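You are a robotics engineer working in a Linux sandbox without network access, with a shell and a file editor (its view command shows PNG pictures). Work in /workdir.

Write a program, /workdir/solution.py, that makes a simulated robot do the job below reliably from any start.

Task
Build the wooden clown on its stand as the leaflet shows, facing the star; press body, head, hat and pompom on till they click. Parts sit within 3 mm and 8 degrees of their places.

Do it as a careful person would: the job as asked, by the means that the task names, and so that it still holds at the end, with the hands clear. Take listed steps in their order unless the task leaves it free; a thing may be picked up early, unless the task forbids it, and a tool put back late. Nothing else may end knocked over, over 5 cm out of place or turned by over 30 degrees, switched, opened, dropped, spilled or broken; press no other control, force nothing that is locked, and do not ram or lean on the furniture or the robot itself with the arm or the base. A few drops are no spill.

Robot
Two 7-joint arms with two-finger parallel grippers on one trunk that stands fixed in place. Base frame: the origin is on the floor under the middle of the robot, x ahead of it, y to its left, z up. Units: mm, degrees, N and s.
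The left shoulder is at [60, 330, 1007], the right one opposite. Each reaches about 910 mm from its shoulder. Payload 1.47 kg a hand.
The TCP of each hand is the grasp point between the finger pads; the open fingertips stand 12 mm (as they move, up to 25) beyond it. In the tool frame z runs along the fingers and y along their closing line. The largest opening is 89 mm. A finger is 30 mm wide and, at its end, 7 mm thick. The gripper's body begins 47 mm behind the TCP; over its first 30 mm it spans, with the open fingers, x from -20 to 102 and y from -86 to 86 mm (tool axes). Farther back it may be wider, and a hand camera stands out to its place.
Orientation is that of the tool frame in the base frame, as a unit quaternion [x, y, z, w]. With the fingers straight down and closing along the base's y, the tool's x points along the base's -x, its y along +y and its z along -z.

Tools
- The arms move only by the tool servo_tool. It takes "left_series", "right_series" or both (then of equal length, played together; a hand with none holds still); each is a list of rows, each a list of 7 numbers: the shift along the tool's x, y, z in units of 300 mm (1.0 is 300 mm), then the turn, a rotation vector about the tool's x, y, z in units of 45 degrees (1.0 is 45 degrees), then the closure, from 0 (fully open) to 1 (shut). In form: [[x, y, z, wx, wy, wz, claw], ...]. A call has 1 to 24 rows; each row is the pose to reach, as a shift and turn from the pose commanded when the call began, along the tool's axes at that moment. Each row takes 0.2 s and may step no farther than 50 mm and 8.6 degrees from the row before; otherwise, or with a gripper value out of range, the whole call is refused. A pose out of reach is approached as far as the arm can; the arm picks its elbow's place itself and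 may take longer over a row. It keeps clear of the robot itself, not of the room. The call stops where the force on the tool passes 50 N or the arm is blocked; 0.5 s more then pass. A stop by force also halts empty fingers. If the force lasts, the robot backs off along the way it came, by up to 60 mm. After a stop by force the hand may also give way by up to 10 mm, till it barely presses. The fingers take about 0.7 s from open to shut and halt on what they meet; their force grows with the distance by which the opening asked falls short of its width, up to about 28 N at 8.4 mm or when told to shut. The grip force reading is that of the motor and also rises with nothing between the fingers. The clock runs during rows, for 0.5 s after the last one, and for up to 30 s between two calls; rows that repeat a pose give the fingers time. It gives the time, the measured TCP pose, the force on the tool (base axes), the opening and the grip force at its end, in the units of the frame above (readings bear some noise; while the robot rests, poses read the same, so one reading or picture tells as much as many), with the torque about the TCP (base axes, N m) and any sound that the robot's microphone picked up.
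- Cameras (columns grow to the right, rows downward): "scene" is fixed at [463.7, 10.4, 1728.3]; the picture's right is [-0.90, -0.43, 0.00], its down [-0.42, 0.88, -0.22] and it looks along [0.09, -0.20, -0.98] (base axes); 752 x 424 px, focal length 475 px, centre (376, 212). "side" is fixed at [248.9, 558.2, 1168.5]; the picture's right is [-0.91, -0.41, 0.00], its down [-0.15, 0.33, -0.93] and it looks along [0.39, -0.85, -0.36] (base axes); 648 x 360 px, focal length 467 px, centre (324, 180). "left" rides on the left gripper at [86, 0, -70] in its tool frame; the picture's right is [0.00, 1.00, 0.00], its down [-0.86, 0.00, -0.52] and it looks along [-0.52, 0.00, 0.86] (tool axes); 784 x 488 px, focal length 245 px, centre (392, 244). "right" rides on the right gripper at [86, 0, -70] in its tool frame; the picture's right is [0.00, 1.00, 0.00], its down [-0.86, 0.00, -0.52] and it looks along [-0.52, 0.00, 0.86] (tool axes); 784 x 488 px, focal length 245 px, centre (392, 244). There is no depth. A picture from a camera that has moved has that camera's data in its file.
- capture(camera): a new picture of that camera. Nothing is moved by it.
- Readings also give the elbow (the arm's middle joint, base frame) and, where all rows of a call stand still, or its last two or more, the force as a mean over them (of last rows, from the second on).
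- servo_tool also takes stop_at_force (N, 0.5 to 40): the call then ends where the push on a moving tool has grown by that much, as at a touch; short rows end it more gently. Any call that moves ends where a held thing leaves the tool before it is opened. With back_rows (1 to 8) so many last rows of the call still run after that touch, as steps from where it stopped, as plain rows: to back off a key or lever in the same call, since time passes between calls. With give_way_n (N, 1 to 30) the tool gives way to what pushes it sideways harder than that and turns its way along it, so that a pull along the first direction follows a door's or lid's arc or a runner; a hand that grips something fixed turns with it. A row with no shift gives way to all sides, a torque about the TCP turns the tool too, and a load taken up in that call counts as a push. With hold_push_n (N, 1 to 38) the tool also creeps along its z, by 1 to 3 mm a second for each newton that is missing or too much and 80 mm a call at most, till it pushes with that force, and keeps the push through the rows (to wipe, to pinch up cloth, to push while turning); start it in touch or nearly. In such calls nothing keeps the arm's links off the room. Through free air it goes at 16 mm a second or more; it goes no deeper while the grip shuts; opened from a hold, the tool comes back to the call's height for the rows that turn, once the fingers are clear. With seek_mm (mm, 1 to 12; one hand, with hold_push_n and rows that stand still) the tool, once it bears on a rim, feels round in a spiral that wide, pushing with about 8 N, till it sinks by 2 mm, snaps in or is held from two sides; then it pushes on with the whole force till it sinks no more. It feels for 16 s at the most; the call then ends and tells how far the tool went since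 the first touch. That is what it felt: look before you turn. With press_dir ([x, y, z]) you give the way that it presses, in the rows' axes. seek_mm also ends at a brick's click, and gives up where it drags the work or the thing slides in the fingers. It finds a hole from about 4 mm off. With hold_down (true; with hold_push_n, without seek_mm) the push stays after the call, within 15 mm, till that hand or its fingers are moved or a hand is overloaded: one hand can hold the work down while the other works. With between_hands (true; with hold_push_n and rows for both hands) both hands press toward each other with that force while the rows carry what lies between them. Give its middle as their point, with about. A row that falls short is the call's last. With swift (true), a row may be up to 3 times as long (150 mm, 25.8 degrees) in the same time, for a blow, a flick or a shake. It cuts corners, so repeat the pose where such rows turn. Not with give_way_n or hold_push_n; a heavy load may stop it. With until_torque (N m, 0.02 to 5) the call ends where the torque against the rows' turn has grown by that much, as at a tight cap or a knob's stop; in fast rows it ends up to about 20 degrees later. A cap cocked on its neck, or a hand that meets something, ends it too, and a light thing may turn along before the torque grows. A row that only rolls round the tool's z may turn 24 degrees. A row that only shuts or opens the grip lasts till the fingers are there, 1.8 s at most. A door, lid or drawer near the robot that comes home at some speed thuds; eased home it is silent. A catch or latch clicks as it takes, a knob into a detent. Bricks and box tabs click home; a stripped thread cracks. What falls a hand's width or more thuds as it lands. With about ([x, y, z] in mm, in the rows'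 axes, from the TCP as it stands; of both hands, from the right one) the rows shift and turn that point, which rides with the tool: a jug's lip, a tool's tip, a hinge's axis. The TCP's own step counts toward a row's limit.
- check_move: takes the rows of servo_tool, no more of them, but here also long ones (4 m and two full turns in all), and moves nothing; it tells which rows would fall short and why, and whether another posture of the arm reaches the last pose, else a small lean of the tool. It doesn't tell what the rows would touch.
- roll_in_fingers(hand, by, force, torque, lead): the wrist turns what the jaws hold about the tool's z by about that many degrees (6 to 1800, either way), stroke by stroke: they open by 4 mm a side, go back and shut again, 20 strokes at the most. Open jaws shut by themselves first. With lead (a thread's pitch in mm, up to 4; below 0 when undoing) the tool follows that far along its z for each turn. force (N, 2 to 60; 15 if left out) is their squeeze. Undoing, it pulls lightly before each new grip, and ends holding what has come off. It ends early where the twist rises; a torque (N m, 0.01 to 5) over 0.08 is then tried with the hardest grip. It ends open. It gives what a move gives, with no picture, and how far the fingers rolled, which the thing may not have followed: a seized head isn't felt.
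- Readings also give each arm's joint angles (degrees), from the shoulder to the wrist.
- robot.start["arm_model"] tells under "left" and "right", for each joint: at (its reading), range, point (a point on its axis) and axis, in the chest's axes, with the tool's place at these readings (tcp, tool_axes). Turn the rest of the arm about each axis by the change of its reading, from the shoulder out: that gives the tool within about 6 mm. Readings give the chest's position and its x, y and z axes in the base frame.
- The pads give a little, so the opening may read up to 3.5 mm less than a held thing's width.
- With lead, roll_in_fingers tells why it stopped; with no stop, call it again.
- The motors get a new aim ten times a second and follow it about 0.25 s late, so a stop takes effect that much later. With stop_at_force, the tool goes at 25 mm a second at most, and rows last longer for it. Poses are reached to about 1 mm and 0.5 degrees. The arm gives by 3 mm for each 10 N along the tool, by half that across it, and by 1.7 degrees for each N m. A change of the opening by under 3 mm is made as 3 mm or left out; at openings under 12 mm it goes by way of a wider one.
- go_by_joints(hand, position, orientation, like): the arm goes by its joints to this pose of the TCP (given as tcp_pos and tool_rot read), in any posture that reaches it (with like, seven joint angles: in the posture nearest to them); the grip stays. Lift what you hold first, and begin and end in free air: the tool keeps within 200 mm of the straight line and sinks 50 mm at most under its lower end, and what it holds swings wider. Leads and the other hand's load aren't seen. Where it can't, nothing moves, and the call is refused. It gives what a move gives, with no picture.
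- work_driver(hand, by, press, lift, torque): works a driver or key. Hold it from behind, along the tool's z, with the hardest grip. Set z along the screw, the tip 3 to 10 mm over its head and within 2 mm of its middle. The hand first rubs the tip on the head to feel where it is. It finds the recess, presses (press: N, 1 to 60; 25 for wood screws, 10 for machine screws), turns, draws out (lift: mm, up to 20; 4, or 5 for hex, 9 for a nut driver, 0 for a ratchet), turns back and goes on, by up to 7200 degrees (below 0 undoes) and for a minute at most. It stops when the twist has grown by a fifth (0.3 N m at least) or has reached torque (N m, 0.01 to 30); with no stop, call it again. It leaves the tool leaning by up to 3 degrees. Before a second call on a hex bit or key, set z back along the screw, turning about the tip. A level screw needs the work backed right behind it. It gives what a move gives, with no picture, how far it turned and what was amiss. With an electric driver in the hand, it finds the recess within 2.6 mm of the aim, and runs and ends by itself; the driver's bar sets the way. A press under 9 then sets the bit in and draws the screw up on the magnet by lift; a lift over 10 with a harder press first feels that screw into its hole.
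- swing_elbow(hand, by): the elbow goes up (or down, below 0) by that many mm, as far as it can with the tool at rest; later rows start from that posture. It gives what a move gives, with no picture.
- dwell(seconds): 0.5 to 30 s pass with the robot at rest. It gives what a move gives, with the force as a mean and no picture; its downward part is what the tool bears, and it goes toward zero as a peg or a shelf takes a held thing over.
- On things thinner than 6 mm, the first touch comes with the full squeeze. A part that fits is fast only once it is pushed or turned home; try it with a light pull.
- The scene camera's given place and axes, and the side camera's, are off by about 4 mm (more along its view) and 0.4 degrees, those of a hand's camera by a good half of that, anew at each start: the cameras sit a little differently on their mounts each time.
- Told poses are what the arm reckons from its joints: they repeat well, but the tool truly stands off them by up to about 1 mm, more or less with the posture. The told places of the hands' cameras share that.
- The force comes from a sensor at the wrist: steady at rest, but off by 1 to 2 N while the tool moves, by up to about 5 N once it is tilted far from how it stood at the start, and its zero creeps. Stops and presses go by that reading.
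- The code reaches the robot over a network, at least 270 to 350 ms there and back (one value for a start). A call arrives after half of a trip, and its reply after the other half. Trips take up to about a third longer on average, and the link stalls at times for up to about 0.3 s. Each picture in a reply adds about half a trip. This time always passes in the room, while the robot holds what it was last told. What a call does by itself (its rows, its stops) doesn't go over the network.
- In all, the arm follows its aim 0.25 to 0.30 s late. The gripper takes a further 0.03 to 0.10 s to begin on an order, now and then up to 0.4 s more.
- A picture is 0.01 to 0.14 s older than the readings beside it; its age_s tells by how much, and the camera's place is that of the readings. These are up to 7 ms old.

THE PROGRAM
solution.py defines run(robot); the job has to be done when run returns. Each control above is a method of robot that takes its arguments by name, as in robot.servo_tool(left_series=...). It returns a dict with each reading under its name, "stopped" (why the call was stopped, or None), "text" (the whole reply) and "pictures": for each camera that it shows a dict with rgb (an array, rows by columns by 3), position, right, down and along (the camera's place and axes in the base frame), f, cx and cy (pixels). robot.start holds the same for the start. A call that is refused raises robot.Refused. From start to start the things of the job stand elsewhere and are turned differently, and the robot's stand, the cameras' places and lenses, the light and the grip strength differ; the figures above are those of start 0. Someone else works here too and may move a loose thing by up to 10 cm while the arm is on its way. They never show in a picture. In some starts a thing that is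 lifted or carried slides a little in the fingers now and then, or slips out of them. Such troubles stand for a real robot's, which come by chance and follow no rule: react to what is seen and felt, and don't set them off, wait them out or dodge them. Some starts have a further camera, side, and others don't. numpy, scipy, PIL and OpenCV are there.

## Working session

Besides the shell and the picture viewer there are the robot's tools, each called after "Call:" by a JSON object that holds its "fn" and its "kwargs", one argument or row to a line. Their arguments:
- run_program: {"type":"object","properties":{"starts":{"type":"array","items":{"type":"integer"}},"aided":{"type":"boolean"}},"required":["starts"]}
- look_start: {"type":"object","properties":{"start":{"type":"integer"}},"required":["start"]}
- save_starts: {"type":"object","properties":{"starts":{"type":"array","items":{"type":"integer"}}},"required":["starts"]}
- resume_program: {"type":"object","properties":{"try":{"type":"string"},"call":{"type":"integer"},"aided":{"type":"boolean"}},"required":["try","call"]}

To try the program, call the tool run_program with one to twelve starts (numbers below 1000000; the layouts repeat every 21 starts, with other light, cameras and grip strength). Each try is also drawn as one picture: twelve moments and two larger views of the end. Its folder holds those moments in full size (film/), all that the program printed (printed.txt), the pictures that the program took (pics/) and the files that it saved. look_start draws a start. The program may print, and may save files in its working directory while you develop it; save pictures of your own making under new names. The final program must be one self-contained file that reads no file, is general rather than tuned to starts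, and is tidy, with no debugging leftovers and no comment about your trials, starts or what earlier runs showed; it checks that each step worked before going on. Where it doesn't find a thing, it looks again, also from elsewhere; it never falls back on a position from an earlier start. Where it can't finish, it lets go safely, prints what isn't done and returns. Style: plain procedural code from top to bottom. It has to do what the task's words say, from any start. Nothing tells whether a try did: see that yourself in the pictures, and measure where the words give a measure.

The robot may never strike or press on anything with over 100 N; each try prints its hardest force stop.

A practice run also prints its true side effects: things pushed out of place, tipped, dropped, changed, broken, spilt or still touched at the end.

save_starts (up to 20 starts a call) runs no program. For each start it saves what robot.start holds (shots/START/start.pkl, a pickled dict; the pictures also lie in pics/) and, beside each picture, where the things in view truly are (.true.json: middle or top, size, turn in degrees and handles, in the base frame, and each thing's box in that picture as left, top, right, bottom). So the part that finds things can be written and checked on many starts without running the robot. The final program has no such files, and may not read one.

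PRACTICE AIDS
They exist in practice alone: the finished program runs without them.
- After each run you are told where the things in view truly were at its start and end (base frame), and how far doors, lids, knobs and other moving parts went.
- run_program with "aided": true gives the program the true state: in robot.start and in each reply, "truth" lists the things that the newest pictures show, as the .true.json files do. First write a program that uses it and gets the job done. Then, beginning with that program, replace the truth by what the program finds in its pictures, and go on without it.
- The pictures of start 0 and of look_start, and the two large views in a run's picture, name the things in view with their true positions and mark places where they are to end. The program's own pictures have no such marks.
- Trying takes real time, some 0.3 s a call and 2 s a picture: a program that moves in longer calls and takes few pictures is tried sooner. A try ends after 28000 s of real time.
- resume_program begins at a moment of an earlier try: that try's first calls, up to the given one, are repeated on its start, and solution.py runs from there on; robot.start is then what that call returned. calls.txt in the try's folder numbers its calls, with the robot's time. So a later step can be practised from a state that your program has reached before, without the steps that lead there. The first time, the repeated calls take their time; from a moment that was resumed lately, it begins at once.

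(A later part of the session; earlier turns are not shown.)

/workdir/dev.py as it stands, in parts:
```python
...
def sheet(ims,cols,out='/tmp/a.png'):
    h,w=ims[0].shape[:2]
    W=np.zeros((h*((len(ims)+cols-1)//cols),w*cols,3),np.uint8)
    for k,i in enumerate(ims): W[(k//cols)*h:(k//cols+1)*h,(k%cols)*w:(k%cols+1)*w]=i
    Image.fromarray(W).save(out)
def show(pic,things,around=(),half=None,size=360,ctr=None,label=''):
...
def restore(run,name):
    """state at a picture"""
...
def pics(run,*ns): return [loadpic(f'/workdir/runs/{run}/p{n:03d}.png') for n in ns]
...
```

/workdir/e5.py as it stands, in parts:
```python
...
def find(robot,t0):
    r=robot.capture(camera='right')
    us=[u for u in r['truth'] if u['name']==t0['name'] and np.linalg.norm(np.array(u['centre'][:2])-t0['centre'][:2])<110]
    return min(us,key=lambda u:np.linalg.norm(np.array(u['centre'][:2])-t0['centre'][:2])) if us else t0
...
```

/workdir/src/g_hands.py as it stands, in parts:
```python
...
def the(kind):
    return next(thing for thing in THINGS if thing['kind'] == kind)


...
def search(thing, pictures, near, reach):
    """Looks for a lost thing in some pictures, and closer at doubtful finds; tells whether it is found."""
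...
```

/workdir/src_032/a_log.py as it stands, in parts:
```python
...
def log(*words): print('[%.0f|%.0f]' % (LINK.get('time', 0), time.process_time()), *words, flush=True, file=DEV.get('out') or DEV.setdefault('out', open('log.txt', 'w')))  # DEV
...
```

```bash
cd /workdir && grep -n -i -E "force" runs/034_start2/log.txt | grep -v "the push" | cut -c1-220 | head; cat > e.py <<'E'
import re,glob,numpy as np
R=[]
for f in sorted(glob.glob('runs/0[23]*_start*/log.txt')):
    L=open(f).read().split('\n')
    for i,l in enumerate(L):
        m=re.search(r'still there\? stand support ([\d.]+) of (\d+)',l)
        if m:
            s,n=float(m[1]),int(m[2])
            if s<0.62:
                nxt=[x for x in L[i:i+80] if 'found again stand' in x]
                print(f[5:-8],l.split(']')[0],s,n,l[l.find('<err'):][:40] if '<err' in l else '', '|', nxt[0][nxt[0].find('stand'):][:50] if nxt else '')
            R.append((s,n))
R=np.array(R); print(len(R),np.percentile(R[:,1],[1,5,10,25,50]))
E
./py e.py
```

```text
895:[943|170] glide left [564.2 -62.  846.6] err [14.7 16.7 12.5] F [-2.7 -1.6  1.1] w 60.1 stopped in row 21 (left hand): the force on the tool passed its limit at 64 N (the reading
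896:[945|170] glide left [563.7 -60.  846.9] err [-9.9 28.7 17.1] F [-2.4 -1.6 -0.4] w 60.1 stopped in row 2 (left hand): the force on the tool changed by as much as was asked; the c
897:[946|170] glide left [564.5 -59.5 847.2] err [-9.1 29.2 17.4] F [-1.9 -2.  -0.1] w 60.1 stopped in row 2 (left hand): the force on the tool changed by as much as was asked; the c
1918:[2072|432] glide right [567.7 -82.4 772.9] err [0.4 0.  1.8] F [-0.4  0.   0.1] w 29.1 stopped in row 6 (right hand): the force on the tool changed by as much as was asked; the 
1919:[2074|432] glide right [567.5 -82.2 772.9] err [0.2 0.2 1.8] F [-0.3  0.2 -0.3] w 29.1 stopped in row 1 (right hand): the force on the tool changed by as much as was asked; the 
020_start35 [1277|224 0.34 9 <err [ 0.2 -0.1 -0.4] tilt 0/0 yaw 0> | 
020_start37 [1663|296 0.47 19 <err [-0.1  0.2  0.1] tilt 0/0 yaw 1> | 
020_start44 [1302|221 0.42 8 <err [-0.7 -0.6 -0.7] tilt 0/0 yaw -1> | 
020_start44 [1604|278 0.42 29 <err [ 1.5 -0.2 -0.6] tilt 0/0 yaw 1> | stand [ 677.6 -123.5  750. ] score 0.92 <err [-0.3
020_start45 [2022|355 0.49 19 <err [-1.   1.8 -0.5] tilt 0/0 yaw 1> | 
020_start49 [1197|200 0.47 11 <err [ 0.3  0.5 -0.2] tilt 0/0 yaw -0> | 
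020_start52 [1323|233 0.35 12 <err [-0.  -0.5 -0.3] tilt 0/0 yaw -0> | 
020_start52 [1509|256 0.59 14 <err [ 0.1 -0.3 -0.2] tilt 0/0 yaw -0> | 
020_start57 [1503|265 0.44 11 <err [ 0.3  0.8 -0.1] tilt 0/0 yaw 0> | 
020_start59 [1460|311 0.5 10 <err [ 0.6 -0.  -0.4] tilt 0/0 yaw 0> | 
020_start59 [1676|341 0.31 4 <err [-0.3 -0.2 -0.4] tilt 0/0 yaw 1> | 
020_start61 [1310|211 0.0 0 <err [ 0.8 -1.7 -0.3] tilt 0/0 yaw -1> | 
020_start61 [1602|256 0.56 21 <err [ 0.3  0.2 -0.4] tilt 0/0 yaw -0> | 
024_start100 [1480|239 0.39 11  | 
024_start101 [292|121 0.06 209  | stand [707.4 -57.4 750.1] score 1.59 
024_start101 [1165|304 0.0 0  | 
024_start101 [1873|419 0.5 11  | 
024_start102 [1431|254 0.43 10  | 
024_start103 [1489|257 0.52 21  | 
024_start104 [796|145 0.0 0  | 
024_start104 [1444|265 0.41 9  | 
024_start105 [732|144 0.52 30  | stand [ 659.4 -173.7  750.1] score 0.96 
024_start105 [1204|218 0.0 0  | 
024_start105 [1227|221 0.0 0  | 
024_start105 [1309|229 0.48 8  | 
024_start106 [1505|270 0.48 16  | 
024_start107 [1228|227 0.45 8  | 
024_start108 [1673|267 0.44 9  | 
024_start108 [1941|314 0.54 16  | 
024_start109 [566|102 0.43 5  | 
024_start109 [1160|191 0.0 0  | 
024_start109 [1323|222 0.5 11  | 
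029_start110 [1061|243 0.6 11  | 
029_start110 [1622|330 0.35 9  | 
029_start111 [1318|211 0.5 17  | 
029_start112 [1100|179 0.53 6  | 
029_start112 [1206|192 0.4 11  | 
029_start114 [1296|212 0.58 11  | 
029_start114 [1470|233 0.37 9  | 
029_start115 [937|150 0.28 3  | 
029_start115 [1243|201 0.45 12  | 
029_start115 [1438|223 0.61 20  | 
029_start116 [1512|274 0.37 9  | 
029_start117 [1638|278 0.45 9  | 
029_start117 [1895|315 0.0 0  | 
029_start117 [1998|340 0.45 18  | 
029_start118 [983|215 0.47 5  | 
029_start118 [1437|290 0.43 5  | 
029_start118 [1522|303 0.31 10  | 
029_start119 [946|161 0.0 0  | 
029_start119 [1281|207 0.46 11  | 
030_start121 [1486|236 0.48 11  | 
030_start122 [1019|232 0.0 0  | 
030_start122 [1613|341 0.4 7  | 
030_start123 [1327|224 0.45 11  | 
030_start124 [1611|236 0.6 22  | 
030_start125 [975|180 0.38 3  | 
030_start125 [1525|260 0.4 10  | 
030_start126 [1222|193 0.0 0  | 
030_start126 [1298|200 0.41 12  | 
030_start127 [1390|207 0.51 13  | 
030_start128 [1303|221 0.42 10  | 
030_start128 [1674|288 0.42 21  | 
030_start129 [145|42 0.09 213  | stand [709.1 -65.5 750.1] score 1.45 
030_start129 [1451|226 0.53 9  | 
030_start129 [1704|270 0.57 17  | 
030_start130 [698|159 0.55 6  | 
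030_start130 [814|177 0.49 41  | stand [ 696.9 -105.9  750.1] score 0.81 
030_start130 [1436|273 0.55 7  | 
030_start130 [1517|283 0.38 9  | 
030_start130 [1594|290 0.57 10  | 
030_start131 [1635|316 0.39 11  | 
030_start131 [1889|355 0.59 17  | 
030_start132 [1589|281 0.44 8  | 
034_start13 [986|173 0.35 7 <err [-1.5  0.2 -0.5] tilt 0/0 yaw 0> | 
034_start13 [1421|231 0.53 20 <err [ 0.5 -0.8 -0.4] tilt 0/0 yaw -1> | 
034_start13 [1826|299 0.53 14 <err [-0.1 -0.4 -0.5] tilt 0/0 yaw -0> | 
034_start13 [1987|318 0.48 12 <err [-0.2 -0.8 -0.4] tilt 0/0 yaw 0> | 
034_start13 [2561|496 0.0 0 <err [-0.4 -0.1 -0.4] tilt 0/0 yaw -0> | 
034_start5 [1670|275 0.36 8 <err [-0.7  0.2 -0.3] tilt 0/0 yaw -1> | 
034_start5 [2248|528 0.0 0 <err [-0.6 -0.5 -0. ] tilt 0/0 yaw -0> | 
034_start5 [2347|550 0.0 0 <err [-0.6 -0.5 -0. ] tilt 0/0 yaw -0> | 
034_start5 [2527|591 0.39 31 <err [-0.6 -0.1  0.1] tilt 0/0 yaw -1> | stand as clown [669.9 -21.  750. ] score 1.04 <err
034_start5 [2557|599 0.44 28 <err [-0.3  1.7 -0.5] tilt 0/0 yaw -1> | stand as clown [669.9 -20.9 750. ] score 1.00 <err
034_start5 [2590|609 0.53 26 <err [-0.2 -0.2 -0.5] tilt 0/0 yaw -1> | stand as clown [669.9 -20.5 750.1] score 1.01 <err
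034_start9 [1625|262 0.41 9 <err [-0.1 -0.2  0.3] tilt 0/0 yaw -0> | 
034_start9 [2243|533 0.0 0 <err [-0.5 -0.9  0.1] tilt 0/0 yaw -0> | 
859 [ 0.  10.  18.  34.5 77. ]
```

```bash
cd /workdir && ./lg 034_start2 1 716 1010 | cut -c1-200; sed -n 885,900p runs/034_start2/log.txt | cut -c1-420
```

```text
[716|112] SETBACK the body slipped out of the right hand
[726|113] route left by [0, np.int32(39), np.int32(1)] of 57 tries 0 room 20
[733|113] route left by [0, np.int32(4), np.int32(1)] of 57 tries 5 room 20
[739|119] found again body [638.1 -38.9 762. ] score 1.54 <err [-0.1 -1.1 -0. ] tilt 86/85 yaw 179>
[757|120] route right by [0, np.int32(57), np.int32(1)] of 58 tries 4 room 20
[766|120] route right by [0, np.int32(13), np.int32(1)] of 59 tries 0 room 20
[773|124] inspected body score 1.55 <err [0.1 0.1 0.9] tilt 85/85 yaw 180>
[773|141] plan body left total 12.0 first 3.6 grips 4283 191
[773|141] == body pick left tilt 51 width 60.0
[805|142] still there? body support 0.90 of 155 moved [-0.3 -1. -0.3] [ 0.7 -0.1 -0.2] <err [-0.3 -0.8 0.5] tilt 85/85 yaw 179>
[811|142] gripped body opening 63.9 of 60.0
[813|142] hold body 1 support 0.87 of 136 score 1.49 shift [0.5 0.5 0.5] turn [-0.6 -0.1 0.1] <err [-0.1 -0.3 -0.4] tilt 85/85 yaw 180> marked 0.00
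[813|142] == body pass right tilt 75 width 37.6
[813|144] meeting [ 618.5 -141. 899. ] cost 9.4 80
[813|145] meeting [ 650.8 -140.1 877.7] cost 7.6 228
[813|146] meeting [582.2 -77.6 843.4] cost 7.0 211
[813|147] route left by [0, np.int32(190), np.int32(173), np.int32(1)] of 191 tries 45 room 20
[835|147] spin body by -180 votes 0.36 against -0.50
[835|147] spin body by -180 votes 0.36 against -0.50
[835|147] spin body by -180 votes 0.36 against -0.50
[835|147] hold body 2 support 0.77 of 334 score 1.39 shift [0.8 0.5 0.2] turn [ 83.5 -141.1 71.9] <err [ 0.5 0.3 -0.7] tilt 22/22 yaw 0> SLID marked 0.36
[835|147] SETBACK the body has slid in the fingers
[835|153] plan body left total 11.1 first 0.0 grips 379 128
[835|153] == body set down left tilt 42 width 60.0
[850|154] route left by [0, np.int32(99), np.int32(1)] of 183 tries 2 room 20
[856|154] hold body 1 support 0.89 of 136 score 1.53 shift [-0.7 -0.1 0.6] turn [-83. 141.2 -72.6] <err [-0.3 -0.6 -0.3] tilt 93/93 yaw -180> SLID marked 0.00
[865|154] still there? body support 0.67 of 214 moved [ 2.2 0.9 -0.1] [0.7 1.2 0.2] <err [-0.1 -0.6 -1. ] tilt 91/90 yaw 0>
[876|155] route right by [0, np.int32(5), np.int32(1)] of 58 tries 4 room 20
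[885|155] route right by [0, np.int32(2), np.int32(1)] of 56 tries 0 room 20
[890|158] inspected body score 1.68 <err [0.5 0.6 0. ] tilt 90/90 yaw -180>
[890|165] plan body right total 8.7 first 0.7 grips 378 154
[890|165] == body pick right tilt 31 width 58.4
[890|165] route right by [0, np.int32(76), np.int32(1)] of 184 tries 3 room 20
[910|165] still there? body support 0.93 of 153 moved [ 0.2 -0. -0.1] [ 0. 0. -0.4] <err [ 0.8 0.6 -0.1] tilt 90/90 yaw 180>
[918|165] gripped body opening 57.4 of 58.4
[920|165] hold body 1 support 0.87 of 194 score 1.58 shift [ 0.2 0. -0.1] turn [-0.4 0.1 0. ] <err [-0.2 0.7 0.6] tilt 90/90 yaw 180> marked 0.00
[920|165] == body pass left tilt 45 width 37.6
[920|167] meeting [605. -42. 839.] cost 10.7 43
[920|168] meeting [598.5 -75.9 845.6] cost 9.3 233
[920|169] meeting [586.9 -86.7 830.4] cost 6.8 207
[929|169] route left by [0, np.int32(27), np.int32(1)] of 188 tries 2 room 20
[937|169] spin body by -180 votes 0.17 against -0.48
[937|169] spin body by -180 votes 0.19 against -0.48
[937|170] hold body 2 support 0.86 of 350 score 1.36 shift [ 0.2 -0.1 -0.1] turn [-0.7 0.2 0.1] <err [ 0.1 -0.1 0.6] tilt 80/80 yaw 180> marked -0.48
[937|170] spin body by -180 votes 0.26 against -0.51
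[948|170] SETBACK the left hand got no hold of the body
[948|175] plan body right total 8.0 first 0.0 grips 379 128
[948|175] == body pass left tilt 45 width 37.6
[948|177] meeting [603.6 17.8 829.6] cost 8.6 43
[948|178] meeting [603.6 17.8 829.6] cost 8.6 176
[948|179] meeting [ 543.8 -143.6 821.8] cost 7.4 96
[972|179] route left by [0, np.int32(156), np.int32(98), np.int32(1)] of 182 tries 2 room 20
[983|179] spin body by -180 votes 0.96 against -0.50
[983|179] spin body by -180 votes 0.43 against -0.40
[983|180] spin body by -180 votes 1.27 against -0.29
[983|180] spin body by -180 votes 1.05 against -0.03
[983|180] hold body 2 support 0.73 of 395 score 1.31 shift [-7.9 0. 0.6] turn [-133. -1.2 -121.1] <err [0. 0.5 0.4] tilt 95/96 yaw 0> LOOSE SLID marked 1.05
[983|180] SETBACK the body has slid in the fingers
[983|185] plan body right total 8.0 first 0.0 grips 379 120
[983|185] == body pass left tilt 45 width 37.6
[983|187] meeting [ 591.9 -156.9 841. ] cost 7.8 155
[983|188] meeting [ 587.2 -147. 832.9] cost 5.3 288
[983|189] meeting [ 597.9 -144.7 827.5] cost 5.0 238
[996|190] route left by [0, np.int32(161), np.int32(89), np.int32(1)] of 193 tries 30 room 20
[935|169] hop left [552.9  -9.6 860.5] q [ -41.   71.   62.  129.  -44.  -19. -136.] dq [ 1. -1. -2. -1. -5. -1.  5.] None
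[937|169] glide left [564.1 -37.3 848.9] err [ 0.3  0.4 -0.7] F [-0.9 -0.7 -0.9] w 59.5 
[937|169] picture p117 right body pass
[937|169] picture p118 left body pass
[937|169]   spin body by -180 votes 0.17 against -0.48
[937|169]   rival score 1.24 support 0.76 against 1.36 0.86 <err [ 0.1 -0.1  0.7] tilt 80/80 yaw -0>
[937|169]   spin body by -180 votes 0.19 against -0.48
[937|170]   rival score 1.24 support 0.76 against 1.36 0.86 <err [ 0.1 -0.1  0.7] tilt 80/80 yaw -0>
[937|170] hold body 2 support 0.86 of 350 score 1.36 shift [ 0.2 -0.1 -0.1] turn [-0.7  0.2  0.1] <err [ 0.1 -0.1  0.6] tilt 80/80 yaw 180>   marked -0.48
[937|170]   spin body by -180 votes 0.26 against -0.51
[943|170] glide left [564.2 -62.  846.6] err [14.7 16.7 12.5] F [-2.7 -1.6  1.1] w 60.1 stopped in row 21 (left hand): the force on the tool passed its limit at 64 N (the reading
[945|170] glide left [563.7 -60.  846.9] err [-9.9 28.7 17.1] F [-2.4 -1.6 -0.4] w 60.1 stopped in row 2 (left hand): the force on the tool changed by as much as was asked; the c
[946|170] glide left [564.5 -59.5 847.2] err [-9.1 29.2 17.4] F [-1.9 -2.  -0.1] w 60.1 stopped in row 2 (left hand): the force on the tool changed by as much as was asked; the c
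[948|170] glide left [561.  -53.5 845.8] err [ -2.7 -15.8  -3.3] F [-1.3 -1.2 -0.7] w 59.5 stopped in row 8 (left hand): the arm was blocked; the commanded pose is now the measured 
[948|170] SETBACK the left hand got no hold of the body
[948|175] plan body right total 8.0 first 0.0 grips 379 128
```

```bash
cd /workdir && cat src/c_vision2.py
```

```text
# ---------------------------------------------------------------- finding things

SEARCH_ORDER = ('rack', 'stand', 'balloon', 'body', 'head', 'ruff', 'hair', 'hat', 'shoe', 'shoe', 'arm', 'arm',
                'bead', 'bead', 'frill', 'frill', 'pompom')
SURE = dict(rack=1.3, stand=1.1, balloon=1.4, body=1.35, head=1.3, ruff=1.35, hair=1.45, hat=1.1, shoe=1.45, arm=1.35,
            bead=1.1, frill=1.15, pompom=1.35, clown=1.1)       # scores from which a find is beyond doubt
LYING = ('body', 'head', 'arm')
SLABS = ('stand', 'clown', 'rack')       # the clown is the stand with all that is on it
MAIN_COLOURS = dict(rack=[WOOD], stand=[DARK], balloon=[GREEN], body=[BLUE], head=[WHITE], ruff=[WHITE], hair=[RED],
                    hat=[BLUE, YELLOW, WOOD], shoe=[RED], arm=[YELLOW], bead=[BLUE, YELLOW, WOOD], frill=[WHITE],
                    pompom=[WHITE, DARK], clown=[DARK])


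def likeness(pictures, kind, poses):
    """How well a part at each of these poses agrees with the colours in and round its image."""
    model = MODELS[kind]
    points = apply(poses, model['probes']).astype(np.float32)
    normals = (model['normals'] @ np.swapaxes(poses[:, :3, :3], 1, 2)).astype(np.float32)
    main = MODELS['colours'][:, MAIN_COLOURS[kind]].sum(1)
    inner, inner_count, outer, outer_count = 0, 0.05, 0, 0.05
    for picture in pictures:
        facing = (unit(picture['pose'][:3, 3] - points) * normals).sum(-1)
        index, seen = index_at(picture, points)
        weight = seen * np.maximum(facing, 0) * model['weights']
        agreement = MODELS['colours'][index, model['colours']]
        if len(MAIN_COLOURS[kind]) > 1:
            agreement = 0.4 * agreement + 0.6 * main[index]
        inner = inner + (weight * (agreement - 0.7 * MODELS['colours'][index, TABLE])).sum(1)
        inner_count = inner_count + weight.sum(1)
        index, seen = index_at(picture, points + (3 + 4 * (kind in SLABS)) * normals)
        weight = seen * (np.abs(facing) < 0.3) * model['weights']
        outer = outer + (weight * (main[index] - 0.5 * MODELS['colours'][index, TABLE])).sum(1)
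        outer_count = outer_count + weight.sum(1)
    middles = apply(poses, model['middle'][None])[:, 0]
    on_table = (middles[:, 0] > ROOM['front'] - 10) & (edge_gap(middles) > 3)
    return np.where(on_table, inner / inner_count - 0.5 * outer / outer_count, -1)


def ground(points):
    """The height at which things rest below some points: on the table, the stand's plate or the rack."""
    height = np.full(points.shape[:-1], ROOM['top'])
    for thing in known_things():
        if thing['kind'] in SLABS:
            size = MODELS[thing['kind']]['pieces'][0]['corners'].max(0)
            local = (points - thing['pose'][:3, 3]) @ thing['pose'][:3, :2]
            height[(np.abs(local) < size[:2] - 1.5).all(-1)] = ROOM['top'] + size[2]
    return height


def set_on_table(kind, rotations, middles, lifts=0.0, anywhere=False):
    """Poses with these rotations, the part's middle over these spots and its lowest point on the table or ground."""
    model = MODELS[kind]
    poses = frame(middles - rotations @ model['middle'], rotations)
    hull = apply(poses, model['hull'])
    poses[..., 2, 3] += lifts + ((ground(hull) if anywhere else ROOM['top']) - hull[..., 2]).max(-1)
    return poses


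def view_past(picture, things, anywhere):
    """A picture without some known things; in a search anywhere, the bare plate and rack count as table."""
    bodies, index = list(picture['hands']), picture['index']
    for thing in things:
        pieces = MODELS[thing['kind']]['pieces']
        if anywhere and thing['kind'] in SLABS:
            bare = MODELS['colours'][index, pieces[0]['colours'][0]] > 0.4
            bare &= ~uncovered(picture, [(pieces[:1], thing['pose'])])
            index, pieces = np.where(bare, colour_index(np.full(3, 128)), index), pieces[1:]
        bodies.append((pieces, thing['pose']))
    return dict(picture, index=index, clear=uncovered(picture, bodies))


def over_table(picture, points):
    """Whether a picture shows some points against the table, not against the floor, the wall or the leaflets."""
    eye = picture['pose'][:3, 3]
    behind = eye + (points - eye) * ((eye[2] - ROOM['top']) / np.maximum(eye[2] - points[..., 2:], 1))
    return (behind[..., 0] > ROOM['front'] + 12) & (edge_gap(behind) > 4.2)


def likely_spots(pictures, kind, height, near, reach, anywhere):
    """Places over the table where the pictures agree on a part's main colours, or on the trim of a ring on edge."""
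    front = ROOM['front'] + (8 if anywhere else 20)
    spots = np.mgrid[front:880:4, ROOM['wall']:280:4, height:height + 1].reshape(3, -1).T
    spots = spots[(length(spots[:, :2] - near[:2]) < reach) & (edge_gap(spots) > 6)]
    spots[:, 2] += (ground(spots) - ROOM['top']) * anywhere
    sought = [TRIM] if anywhere and kind in PLEATED else MAIN_COLOURS[kind]
    votes, views = np.zeros(len(spots)), 0.7
    for picture in pictures:
        index, seen = index_at(picture, spots)
        colours = MODELS['colours'][index]
        if anywhere:
            seen &= over_table(picture, spots) | (colours[:, [WHITE, DARK, WOOD]].sum(1) < 0.5)
        votes, views = votes + seen * colours[:, sought].sum(1), views + seen
    votes, found = votes / views, []
    while len(votes) and votes.max() > 0.2 and len(found) < 40:
        around = length(spots - spots[votes.argmax()])
        close = around < MODELS[kind]['radius']
        found.append(np.average(spots[close], 0, votes[close] ** 3))
        votes[(length(spots - found[-1]) < 0.8 * MODELS[kind]['radius']) | (around < 6)] = 0
    return found


def scatter(kind, spot, rests, count):
    """Rotations and middles of a part resting anyhow near a spot."""
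    return (turn('Z', RNG.uniform(0, 360, count)) @ rests[RNG.integers(len(rests), size=count)],
            spot + RNG.normal(0, 0.15 * MODELS[kind]['radius'], (count, 3)))


def anneal(pictures, kind, spot, rests, anywhere):
    """The pose near a spot that best agrees with the pictures: one of rest, unless the part may be leaning."""
    model, leaning = MODELS[kind], anywhere or kind in ('arm', 'balloon')
    count = 150 if len(rests) > 1 else 80
    rotations, middles = scatter(kind, spot, rests, count)
    lifts = np.full(count, 2.0 * (kind == 'balloon'))
    for scale in np.geomspace(1, 0.1, 12 if len(rests) > 1 else 8):
        poses = set_on_table(kind, rotations, middles, lifts, anywhere)
        scores = likeness(pictures, kind, poses)
        best = np.argsort(-scores)[np.arange(count) % max(2, int(count * 0.2 * scale))]
        fresh = np.arange(count) >= 2
        free = (RNG.random(count) < 0.4) * fresh * leaning
        swings = RNG.normal(0, 20 * scale, (count, 3)) * np.c_[free, free, fresh]
        swings[:, 2] += 180 * fresh * (RNG.random(count) < 0.1)
        rotations = from_vector(swings * [1, 1, 0]) @ turn('Z', swings[:, 2]) @ rotations[best]
        middles = middles[best] + RNG.normal(0, (2 + 0.12 * model['radius']) * scale, (count, 3)) * fresh[:, None]
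        lifts = np.maximum(0, lifts[best] + RNG.normal(0, 4 * scale, count) * free)
    return poses[scores.argmax()], scores.max()


def clearance(thing):
    """How high a thing's lowest point is over the ground."""
    hull = apply(thing['pose'], MODELS[thing['kind']]['hull'])
    return (hull[:, 2] - (ROOM['top'] if thing['kind'] in SLABS else ground(hull))).min()


def leeway_at_rest(thing):
    """A thing that stands flat on the ground is kept so; any other may lie anyhow."""
    standing = abs(thing['pose'][2, 2]) > 0.9999 and abs(clearance(thing)) < 1.5
    return (np.eye(3), (5, 5, 0.2), (0.05, 0.05, 15)) if standing else (np.eye(3), (5, 5, 2), (10, 10, 15))


def spin_to_marks(pictures, thing, around):
    """Turns a part about its axis if its marks agree far better with the pictures then; tells if so.

    The thing gets 'marked', how clearly the marks were seen where they belong.
    """
    model, (colour, axis, step) = MODELS[thing['kind']], SPINS[thing['kind']]
    angles = (np.arange(0.0, 360, step) + 180) % 360 - 180
    poses = thing['pose'] @ axis @ frame(rotation=turn('Z', angles)) @ invert(axis)
    points, facings = apply(poses, model['marks']), model['facings'] @ np.swapaxes(poses[:, :3, :3], 1, 2)
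    plain = [piece for piece in model['pieces'] if colour not in piece['colours']]
    votes = np.zeros(len(angles))
    for picture in pictures:
        eye = picture['pose'][:3, 3]
        index, seen = index_at(picture, points)
        weights = seen * np.maximum(0, (unit(eye - points) * facings).sum(-1))
        shown = np.nonzero(weights)
        if len(shown[0]):
            bodies = bodies_in(picture, around) + [(plain, thing['pose'])]
            depth, met = first_hits(eye, unit(points[shown] - eye), bodies)
            alike = np.array([piece is not None and colour in piece['colours'] for piece in met])
            weights[shown] *= (depth > length(points[shown] - eye) - 1.5) & ~alike
            closeness = min(1, 160 / length(centre_of(thing) - eye))
            votes += 5 * closeness * (weights * (MODELS['colours'][index, colour] - 0.35)).mean(1)
    best = (votes - np.abs(angles) / 1000).argmax()
    best = best * (votes[best] > votes[0] + 0.25 + 0.2 * len(pictures) * (thing['kind'] == 'body'))
    if best: log('  spin', thing['kind'], 'by %.0f votes %.2f against %.2f' % (angles[best], votes[best], votes[0]))  # DEV
    DEV['votes'] = votes  # DEV
    thing.update(pose=poses[best], marked=votes[best])
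    return best > 0


def turn_to_tufts(pictures, thing, around, margin):
    """Turns the pompom about its middle if its tufts, bald cap and hole agree better with the pictures; tells if so."""
    axis, count = thing['pose'][:3, 2], 700
    middle = thing['pose'][:3, 3] + 7.5 * axis
    heights = np.linspace(-1, 1, count)
    ways = np.r_[[axis], turn('ZY', 137.5 * np.arange(count), np.degrees(np.arccos(heights)))[:, :, 2]]
    tufted = np.interp(ways @ ways.T, (-0.85, -0.72, -0.45, -0.1), (0, -1, -1, 1))
    votes = np.zeros(len(ways))
    for picture in pictures:
        eye, points = picture['pose'][:3, 3], middle + 8.2 * ways
        scale = picture['f'] / project(picture, middle)[1]
        facing = (unit(eye - points) * ways).sum(1)
        seen = index_at(picture, points)[1] & (facing > 0.15)
        seen &= first_hits(eye, unit(points - eye), bodies_in(picture, around))[0] > length(points - eye)
        if (seen & (facing > 0.4)).sum() < 25:
            continue
        grey = np.log(picture['rgb'].mean(2) + 10)
        blurs = [cv2.GaussianBlur(grey, (0, 0), size * scale) for size in (0.5, 1.0, 2.6)]
        speckle = cv2.GaussianBlur(np.abs(grey - blurs[0]), (0, 0), 0.6 * scale)
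        column, row = np.where(seen[:, None], project(picture, points)[0], 0).astype(int).T
        weights = seen * np.clip(facing - 0.35, 0, 0.4)
        speckle = np.log(speckle[row, column] + 1e-3)
        speckle = np.clip(speckle - np.percentile(speckle[weights > 0], 75) + 0.55, -0.5, 0.5)
        closeness = min(1, scale / 2) ** 2
        votes += closeness * tufted @ (weights * speckle) / 15
        column, row = np.where(seen[:, None], project(picture, middle + 7.2 * ways)[0], 0).astype(int).T
        pitted = seen * np.minimum(facing, 0.6) * np.clip(((blurs[2] - blurs[1])[row, column] - 0.12) * 8, -1.2, 2)
        votes += closeness * pitted[(ways @ ways.T).argmin(1)]
    best = votes.argmax() * (votes.max() > 2 * max(votes[0], 0) + margin)
    if best: log('  tufts by %.0f votes %.2f against %.2f' % (angle_between(axis, ways[best]), votes[best], votes[0]))  # DEV
    DEV['votes'] = votes, ways  # DEV
    thing['pose'] = frame(middle, swing_between(axis, ways[best])) @ shifted(thing['pose'], -middle)
    return best > 0


def refine(pictures, thing, around, reaches=(6, 4, 3, 2, 2), anchor=None, leeway=None):
    """Fits a single thing to the pictures and scores it."""
    fit(pictures, [thing], [leeway or leeway_at_rest(thing)], around, reaches, anchor)
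    if thing['kind'] in SPINS and not thing.get('steady') and spin_to_marks(pictures, thing, around):
        fit(pictures, [thing], [leeway or leeway_at_rest(thing)], around, reaches, anchor)
    thing['score'] = likeness(pictures, thing['kind'], thing['pose'][None])[0] + thing['support']
    return thing


def best_spin(pictures, thing, around, rests):
    """Tries turns about a thing's middle that mainly move its small features, and keeps the best fit."""
    kind, angles = thing['kind'], np.arange(0, 360, 8.0)
    for _ in range(2 if len(rests) > 1 else int(kind in (*SLABS, 'shoe'))):
        axes = thing['pose'][:3, :3]
        spins = [turn('Z', [180]) @ axes]
        if len(rests) > 1:
            spins += [axes @ turn(axis, angles) @ turn('Y', flip) for axis in 'XZ' for flip in (0, 180)]
            spins += [scatter(kind, 0, rests, 500)[0]]
        spins = np.concatenate(spins)
        spins = spins[angle_between(spins[:, :, 1], axes[:, 1]) > 15]
        poses = frame(centre_of(thing) - spins @ MODELS[kind]['middle'], spins)
        rival = refine(pictures, dict(kind=kind, pose=poses[likeness(pictures, kind, poses).argmax()]), around)
        if rival['score'] < thing['score']:
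            break
        thing = rival
    return thing


def settle(pictures, thing, around):
    """Lays a find flat on the ground if it nearly lies so.  A shoe's outline tells which way up it is."""
    kind, axes = thing['kind'], thing['pose'][:3, :3]
    if abs(axes[2, 2]) < 0.94 or kind in ('arm', 'balloon'):
        return thing
    flats = []
    for over in (0, 180)[:1 + (kind == 'shoe')]:
        turned = axes @ turn('Y', over)
        up = np.sign(turned[2, 2]) * UP
        turned = swing_between(turned[:, 2], up) @ turned
        flat = dict(kind=kind, pose=set_on_table(kind, turned, centre_of(thing), anywhere=True))
        flats.append(refine(pictures, flat, around))
    flat = max(flats, key=lambda flat: flat['support'] + 0.015 * flat['pose'][2, 2])
    log('  settle', kind, 'tilt %.0f support %.2f score %.2f ->' % (angle_between(axes[:, 2], UP), thing['support'], thing['score']), ['%.0f %.2f %.2f' % (f['pose'][2, 2], f['support'], f['score']) for f in flats])  # DEV
    return flat if flat['support'] > thing['support'] - 0.07 and flat['score'] > thing['score'] - 0.25 else thing


def overlap(thing, around):
    """The share of a thing that lies inside other things."""
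    points = points_of([thing], 4)
    gaps = [distance_to(MODELS[other['kind']]['core'], apply(invert(other['pose']), points)) for other in around]
    return (np.min(gaps, 0, initial=0) < -1).mean()


def look_for(pictures, kind, around, near=np.zeros(3), reach=np.inf, anywhere=False, seeds=5):
    """The best find of a part among things already known, or None.  A part that may be anywhere may lie anyhow."""
    model = MODELS[kind]
    views = [view_past(picture, around, anywhere) for picture in pictures]
    rests = model['rests'] if anywhere or kind in LYING else np.eye(3)[None]
    main = model['probes'][np.isin(model['colours'], MAIN_COLOURS[kind])]
    height = np.percentile(apply(set_on_table(kind, rests, np.zeros(3)), main)[..., 2], 60)
    spots, finds = [], []
    for spot in likely_spots(views, kind, height, near, reach, anywhere):
        close = sorted((view for view in views if within(view, project(view, spot)[0], 15)),
                       key=lambda view: project(view, spot)[1])[:7]
        if close:
            poses = set_on_table(kind, *scatter(kind, spot, rests, 30), anywhere=anywhere)
            spots.append((likeness(close, kind, poses).max(), spot, close))
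    spots.sort(key=lambda spot: -spot[0])
    candidates = [(*anneal(close, kind, spot, rests, anywhere), close) for _, spot, close in (spots * seeds)[:seeds]]
    candidates.sort(key=lambda candidate: -candidate[1])
    for rank, (pose, score, close) in enumerate(candidates):
        sure = any(find['score'] > SURE[kind] for find in finds)
        if score < 0.15 or sure and (rank > 3 or score < candidates[0][1] - 0.3):
            break
        thing = refine(close, dict(kind=kind, pose=pose), around)
        if thing['support'] > 0.3:
            thing = best_spin(close, thing, around, rests)
            thing = settle(close, thing, around) if anywhere else thing
        finds.append(dict(thing, score=thing['score'] - 3 * max(0, overlap(thing, around) - 0.1)))
    for thing in finds: log('  candidate', kind, centre_of(thing), 'tilt %.0f score %.2f support %.2f' % (angle_between(thing['pose'][:3, 2], UP), thing['score'], thing['support']))  # DEV
    return max(finds, key=lambda thing: thing['score'], default=None)
```

```bash
cd /workdir && cat src/b_shapes2.py src/b_shapes3.py; grep -n "body" src/b_shapes.py | cut -c1-200; grep -E "picture" runs/034_start2/log.txt | awk -F'[][|]' '$2>730 && $2<990' 
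```

```text
def part_pieces():
    """Every part has its origin where it is seated, z up and its front towards -y."""
    return dict(
        stand=[block((DARK,), (-55.7, 55.7, -41.7, 41.7, 0), (-55.7, 55.7, -41.7, 41.7, 13.8), 0.5),
               peg(3, 13.8, 73.1, (-15, 0, 0)), peg(3, 13.8, 73.1, (15, 0, 0)),
               lathe((YELLOW,), [(5.5, 13.8), (5.5, 14.1)], (0, -32.7, 0), rough=1.2),
               hole(2.7, (41.9, 28.1, 13.8), 0.5)],
        rack=[block((WOOD,), (-95, 95, -21.8, 21.8, 0), (-95, 95, -21.8, 21.8, 16))]
        + [hole(3.1, (x, 0, 16)) for x in RACK_HOLES[1:]],
        shoe=[lathe((RED,), [(9.8, 0), (10.3, 3), (10.4, 9), (9.2, 12.3)]),
              lathe((RED,), [(9.2, 0), (11.1, 2.4), (11.7, 5.1), (11.1, 7.8), (9.1, 10.3), (6.2, 12.1), (2.5, 13.1)],
                    (0, -18.8, 0)),
              lathe((RED,), [(3, -2.9), (6.4, -1.8), (9.2, 0)], (0, -18.8, 0), rough=0.5),
              block((RED,), (-9.3, 9.3, -19, 0, 0.9), (-9.3, 9.3, -19, 0, 8.1)),
              hole(3.5, (0, 0, 12.3)), hole(3.5, (0, 0, 0))],
        frill=[lathe((WHITE, BLUE), [(4, 0), (13.2, 1.3), (13.2, 6.7), (4, 8)], rough=1.0),
               hole(3.2, (0, 0, 8), 4.0), hole(3.2, (0, 0, 0), 4.0)],
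        bead=bands([(8.9, 0), (11.1, 3.2), (12.3, 6.8), (12.8, 10.1), (12.8, 13.7), (12.3, 17),
                    (11.1, 20.6), (8.9, 23.8)], range(8)) + [hole(3.6, (0, 0, z)) for z in (0, 23.8)],
        body=[lathe((BLUE,), [(23.4, 0), (27.7, 3), (29.1, 10), (29.3, 18), (28.5, 29), (25.8, 39), (24.6, 39.9)],
                    depth=0.64, boxy=2.6),
              lathe((BLUE,), [(8.4, 39.9), (8.4, 52.8)]), peg(4, 52.8, 74.9)]
        + [ball((YELLOW,), 3.6, (0, y, z), rough=0.7) for y, z in ((-19.5, 11), (-19, 22), (-17.5, 33))]
        + [hole(3.4, (x, 0, 0)) for x in (-15, 15)] + [hole(3.1, (x, 0, 39.9)) for x in (-19, 19)],
        arm=[ball((YELLOW,), 7.8, (0, 0, 8)),
             lathe((YELLOW,), [(5.3, 5), (6.4, 12), (7.2, 20), (5.9, 30.1)], (0, 0, 8), 'x'),
             lathe((WHITE,), [(6.7, 30.1), (6.7, 32.8)], (0, 0, 8), 'x', rough=0.45),
             ball((WHITE,), 5.4, (39, 0, 8), 1.3, axis='x'), ball((WHITE,), 2.1, (37.1, 0, 14.5)),
             peg(3, 1, -9.1)],
        ruff=[lathe((WHITE, BLUE), [(4, 0), (26.5, 1.2), (26.5, 6.8), (4, 8)], rough=1.0),
              hole(4.3, (0, 0, 8), 4.0), hole(4.3, (0, 0, 0), 4.0)],
        head=[lathe((WHITE,), [(12.3, 0), (16.1, 3), (19.9, 7.5), (22.4, 13), (23.3, 18), (23.3, 22), (22.5, 26),
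                               (20.5, 31), (16.9, 36), (11.8, 39.9)]),
              ball((RED,), 4.4, (0, -24.4, 16.8), weight=2.0), peg(2.9, 39.9, 58.7), hole(4.5, (0, 0, 0)),
              cheek(-49.6), cheek(49.6)],
        hair=[lathe((RED,), [(23.1, 0), (26.3, 2), (26.7, 5), (26.1, 7.5), (4, 7.9)], rough=1.2),
              hole(3.4, (0, 0, 8), 5.0), hole(3.4, (0, 0, 0), 5.0)],
        hat=bands([(14.5, 0), (14.6, 3), (14.5, 7.6), (12.2, 12.4), (10.2, 16.7), (7.8, 21.4), (5.6, 25.9)],
                  (0, 2, 3, 4, 5, 6)) + [peg(2.5, 25.9, 32.3), hole(3.1, (0, 0, 0))],
        pompom=[lathe((WHITE, DARK), [(4.9, 0), (6.9, 2), (7.9, 4)], rough=0.3), hole(2.5, (0, 0, 0)),
                lathe((WHITE, DARK), [(7.9, 4), (9.2, 7.5), (8.5, 12), (6.2, 15), (2, 17.2)], rough=0.6)],
        balloon=[lathe((GREEN,), [(3, 82), (7.4, 86.6), (11.5, 93.6), (13.4, 100.6), (12.4, 107.6), (8.6, 113),
                                  (3, 115.4)]),
                 peg(2.4, 82, 0)])
def surface(pieces, spacing):
    """Points over the outside of some pieces, with their normals and the index of their piece."""
    rng = np.random.default_rng(0)
    found = []
    for index, piece in enumerate(pieces):
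        faces = piece['faces']
        areas = length(np.cross(faces[:, 1] - faces[:, 0], faces[:, 2] - faces[:, 0])) / 2
        count = int(np.ceil(areas.sum() / spacing ** 2))
        face = np.searchsorted(np.cumsum(areas), (np.arange(count) + 0.5) / count * areas.sum())
        points = (rng.dirichlet([1, 1, 1], count)[:, :, None] * faces[face]).sum(1)
        normals = piece['normals'][face]
        outside = distance_to(pieces[:index] + pieces[index + 1:], points + 0.1 * normals) > 0
        found.append((points[outside], normals[outside], np.full(outside.sum(), index)))
    return [np.concatenate(column) for column in zip(*found)]


def distance_to(pieces, points):
    """How far points (... x 3) are from the nearest piece, at least; below zero inside."""
    nearest = np.full(points.shape[:-1], np.inf, np.float32)
    flat = points.reshape(-1, 3).T.astype(np.float32)
    for piece in pieces:
        planes = piece['planes'].astype(np.float32)
        nearest = np.minimum(nearest, (planes[:, :3] @ flat + planes[:, 3:]).max(0).reshape(nearest.shape))
    return nearest


def thin_out(points, spacing):
    """The indices of one point in each cell of a grid."""
    cells = np.floor(points / spacing).astype(np.int64) @ [1, 1 << 20, 1 << 40]
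    return np.unique(cells, return_index=True)[1]


def resting_turns(hull, centre):
    """Orientations in which a body with this hull and centre of mass comes to rest on a table."""
    rng = np.random.default_rng(0)
    downs = unit(rng.normal(size=(200, 3)))
    for spread in np.geomspace(0.1, 0.005, 30):
        tries = unit(downs[:, None] + spread * rng.normal(size=(1, 12, 3)) * (np.arange(12) > 0)[:, None])
        downs = tries[np.arange(len(downs)), (tries @ (hull - centre).T).max(2).argmin(1)]
    return swing_between(downs, -UP)


def build_models():
    for kind, pieces in part_pieces().items():
        points, normals, owner = surface(pieces, 0.8)
        core = [piece for piece in pieces if piece['colours'] and piece['rough'] < 0.5]
        core += [lathe((WHITE,), CORES[kind])] if kind in CORES else []
        corners, skin = np.concatenate([piece['corners'] for piece in core]), surface(core, 0.8)[0]
        middle, hull = skin.mean(0), corners[ConvexHull(corners).vertices]
        probes, weights = [], []
        for index, piece in enumerate(pieces):
            own = np.random.default_rng(0).permutation(np.flatnonzero(owner == index))
            if len(own):
                chosen = own[thin_out(points[own] / (len(own) ** 0.33 * 0.8) + 0.5 * normals[own], 1)]
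                probes += list(chosen)
                weights += [len(own) ** 0.6 / len(chosen)] * len(chosen)
        MODELS[kind] = dict(pieces=pieces, middle=middle, radius=length(corners - middle).max(), hull=hull,
                            core=core, points=skin[thin_out(skin, 2.2)], rests=resting_turns(hull, middle),
                            probes=points[probes], normals=normals[probes], weights=np.array(weights) / sum(weights),
                            colours=np.array([(*pieces[i]['colours'], DARK)[0] for i in owner[probes]]))
        if kind in PLEATED:
            MODELS[kind]['colours'][(np.abs(normals[probes, 2]) < 0.5) & (owner[probes] == 0)] = TRIM
        if kind in SPINS:
            marks = np.flatnonzero([SPINS[kind][0] in pieces[i]['colours'] for i in owner])
            marks = np.random.default_rng(0).permutation(marks)[:60]
            MODELS[kind].update(marks=points[marks], facings=normals[marks])
        MODELS[kind]['box'] = (corners.min(0) + corners.max(0)) / 2  # DEV


def fingertip(opening):
    """How far the fingertips stand beyond the TCP; they swing forward as they shut."""
    return np.sqrt(55 ** 2 - (np.asarray(opening) / 2 - 9) ** 2) - 30.04


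def hand_pieces(opening):
    """The gripper in the tool frame: the pads first, then the rest of the fingers, body and camera."""
    opening = round(float(opening) * 2) / 2
    if ('hand', opening) not in MODELS:
        y, z = opening / 2, fingertip(opening)
        finger = [((-15.2, 15.2, y, y + 6.8, z), (-15.5, 15.5, y, y + 7.2, z - 38)),
                  ((-10, 10, y + 6, y + 13.5, z - 11), (-11, 11, y + 2, y + 17, z - 40)),
                  ((-13, 13, y + 1, y + 18, z - 38), (-13, 13, y + 6, y + 34, z - 62)),
                  ((-8, 8, y + 18, y + 42, z - 56), (-8, 8, 30, y + 36, -100)),
                  ((-13, 13, y + 4, y + 18, z - 48), (-13, 13, 12, 28, -76))]
        pieces = [solid((DARK,), block(HOLE, *ends)['corners'] * [1, side, 1]) for ends in finger for side in (1, -1)]
        MODELS['hand', opening] = pieces + [
            block((WHITE,), (-19, 19, -42, 42, -47), (-38, 38, -52, 52, -110)),
            block((WHITE,), (-38, 38, -52, 52, -110), (-42, 42, -42, 42, -160)),
            block((DARK,), (-55, -25, -16, 16, -78), (-55, -25, -16, 16, -125)),
            block((DARK,), (72, 104, -16, 16, -62), (76, 116, -16, 16, -100)),
            block((DARK,), (76, 100, -7, 7, -88), (30, 52, -7, 7, -140))]
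    return MODELS['hand', opening]
12:SPINS = dict(arm=(WOOD, frame(8 * UP, turn('Y', 90)), 6), head=(RED, frame(), 6), body=(YELLOW, frame(), 180))
[733|113] picture p101 left body pick
[739|113] picture p102 left body pick
[757|119] picture p103 right body pick
[766|120] picture p104 right body pick
[773|120] picture p105 right body pick
[805|142] picture p106 left body pick
[813|142] picture p107 left body pick
[835|147] picture p108 right body pass
[835|147] picture p109 left body pass
[856|154] picture p110 left body set down
[865|154] picture p111 left body set down
[876|155] picture p112 right body set down
[885|155] picture p113 right body set down
[890|155] picture p114 right body set down
[910|165] picture p115 right body pick
[920|165] picture p116 right body pick
[937|169] picture p117 right body pass
[937|169] picture p118 left body pass
[983|179] picture p119 right body pass
[983|179] picture p120 left body pass
```

```bash
cd /workdir && cat > e.py <<'E'
from dev import *
ims=[]
for n in (103,104,105,108,112,113,114,115,117,118):
    restore('034_start2','p%03d'%n); p=pics('034_start2',n)[0]
    ims.append(show(p,[the('body')],size=300,label=str(n)))
sheet(ims,5)
E
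./py e.py
```

```text
(no output)
```

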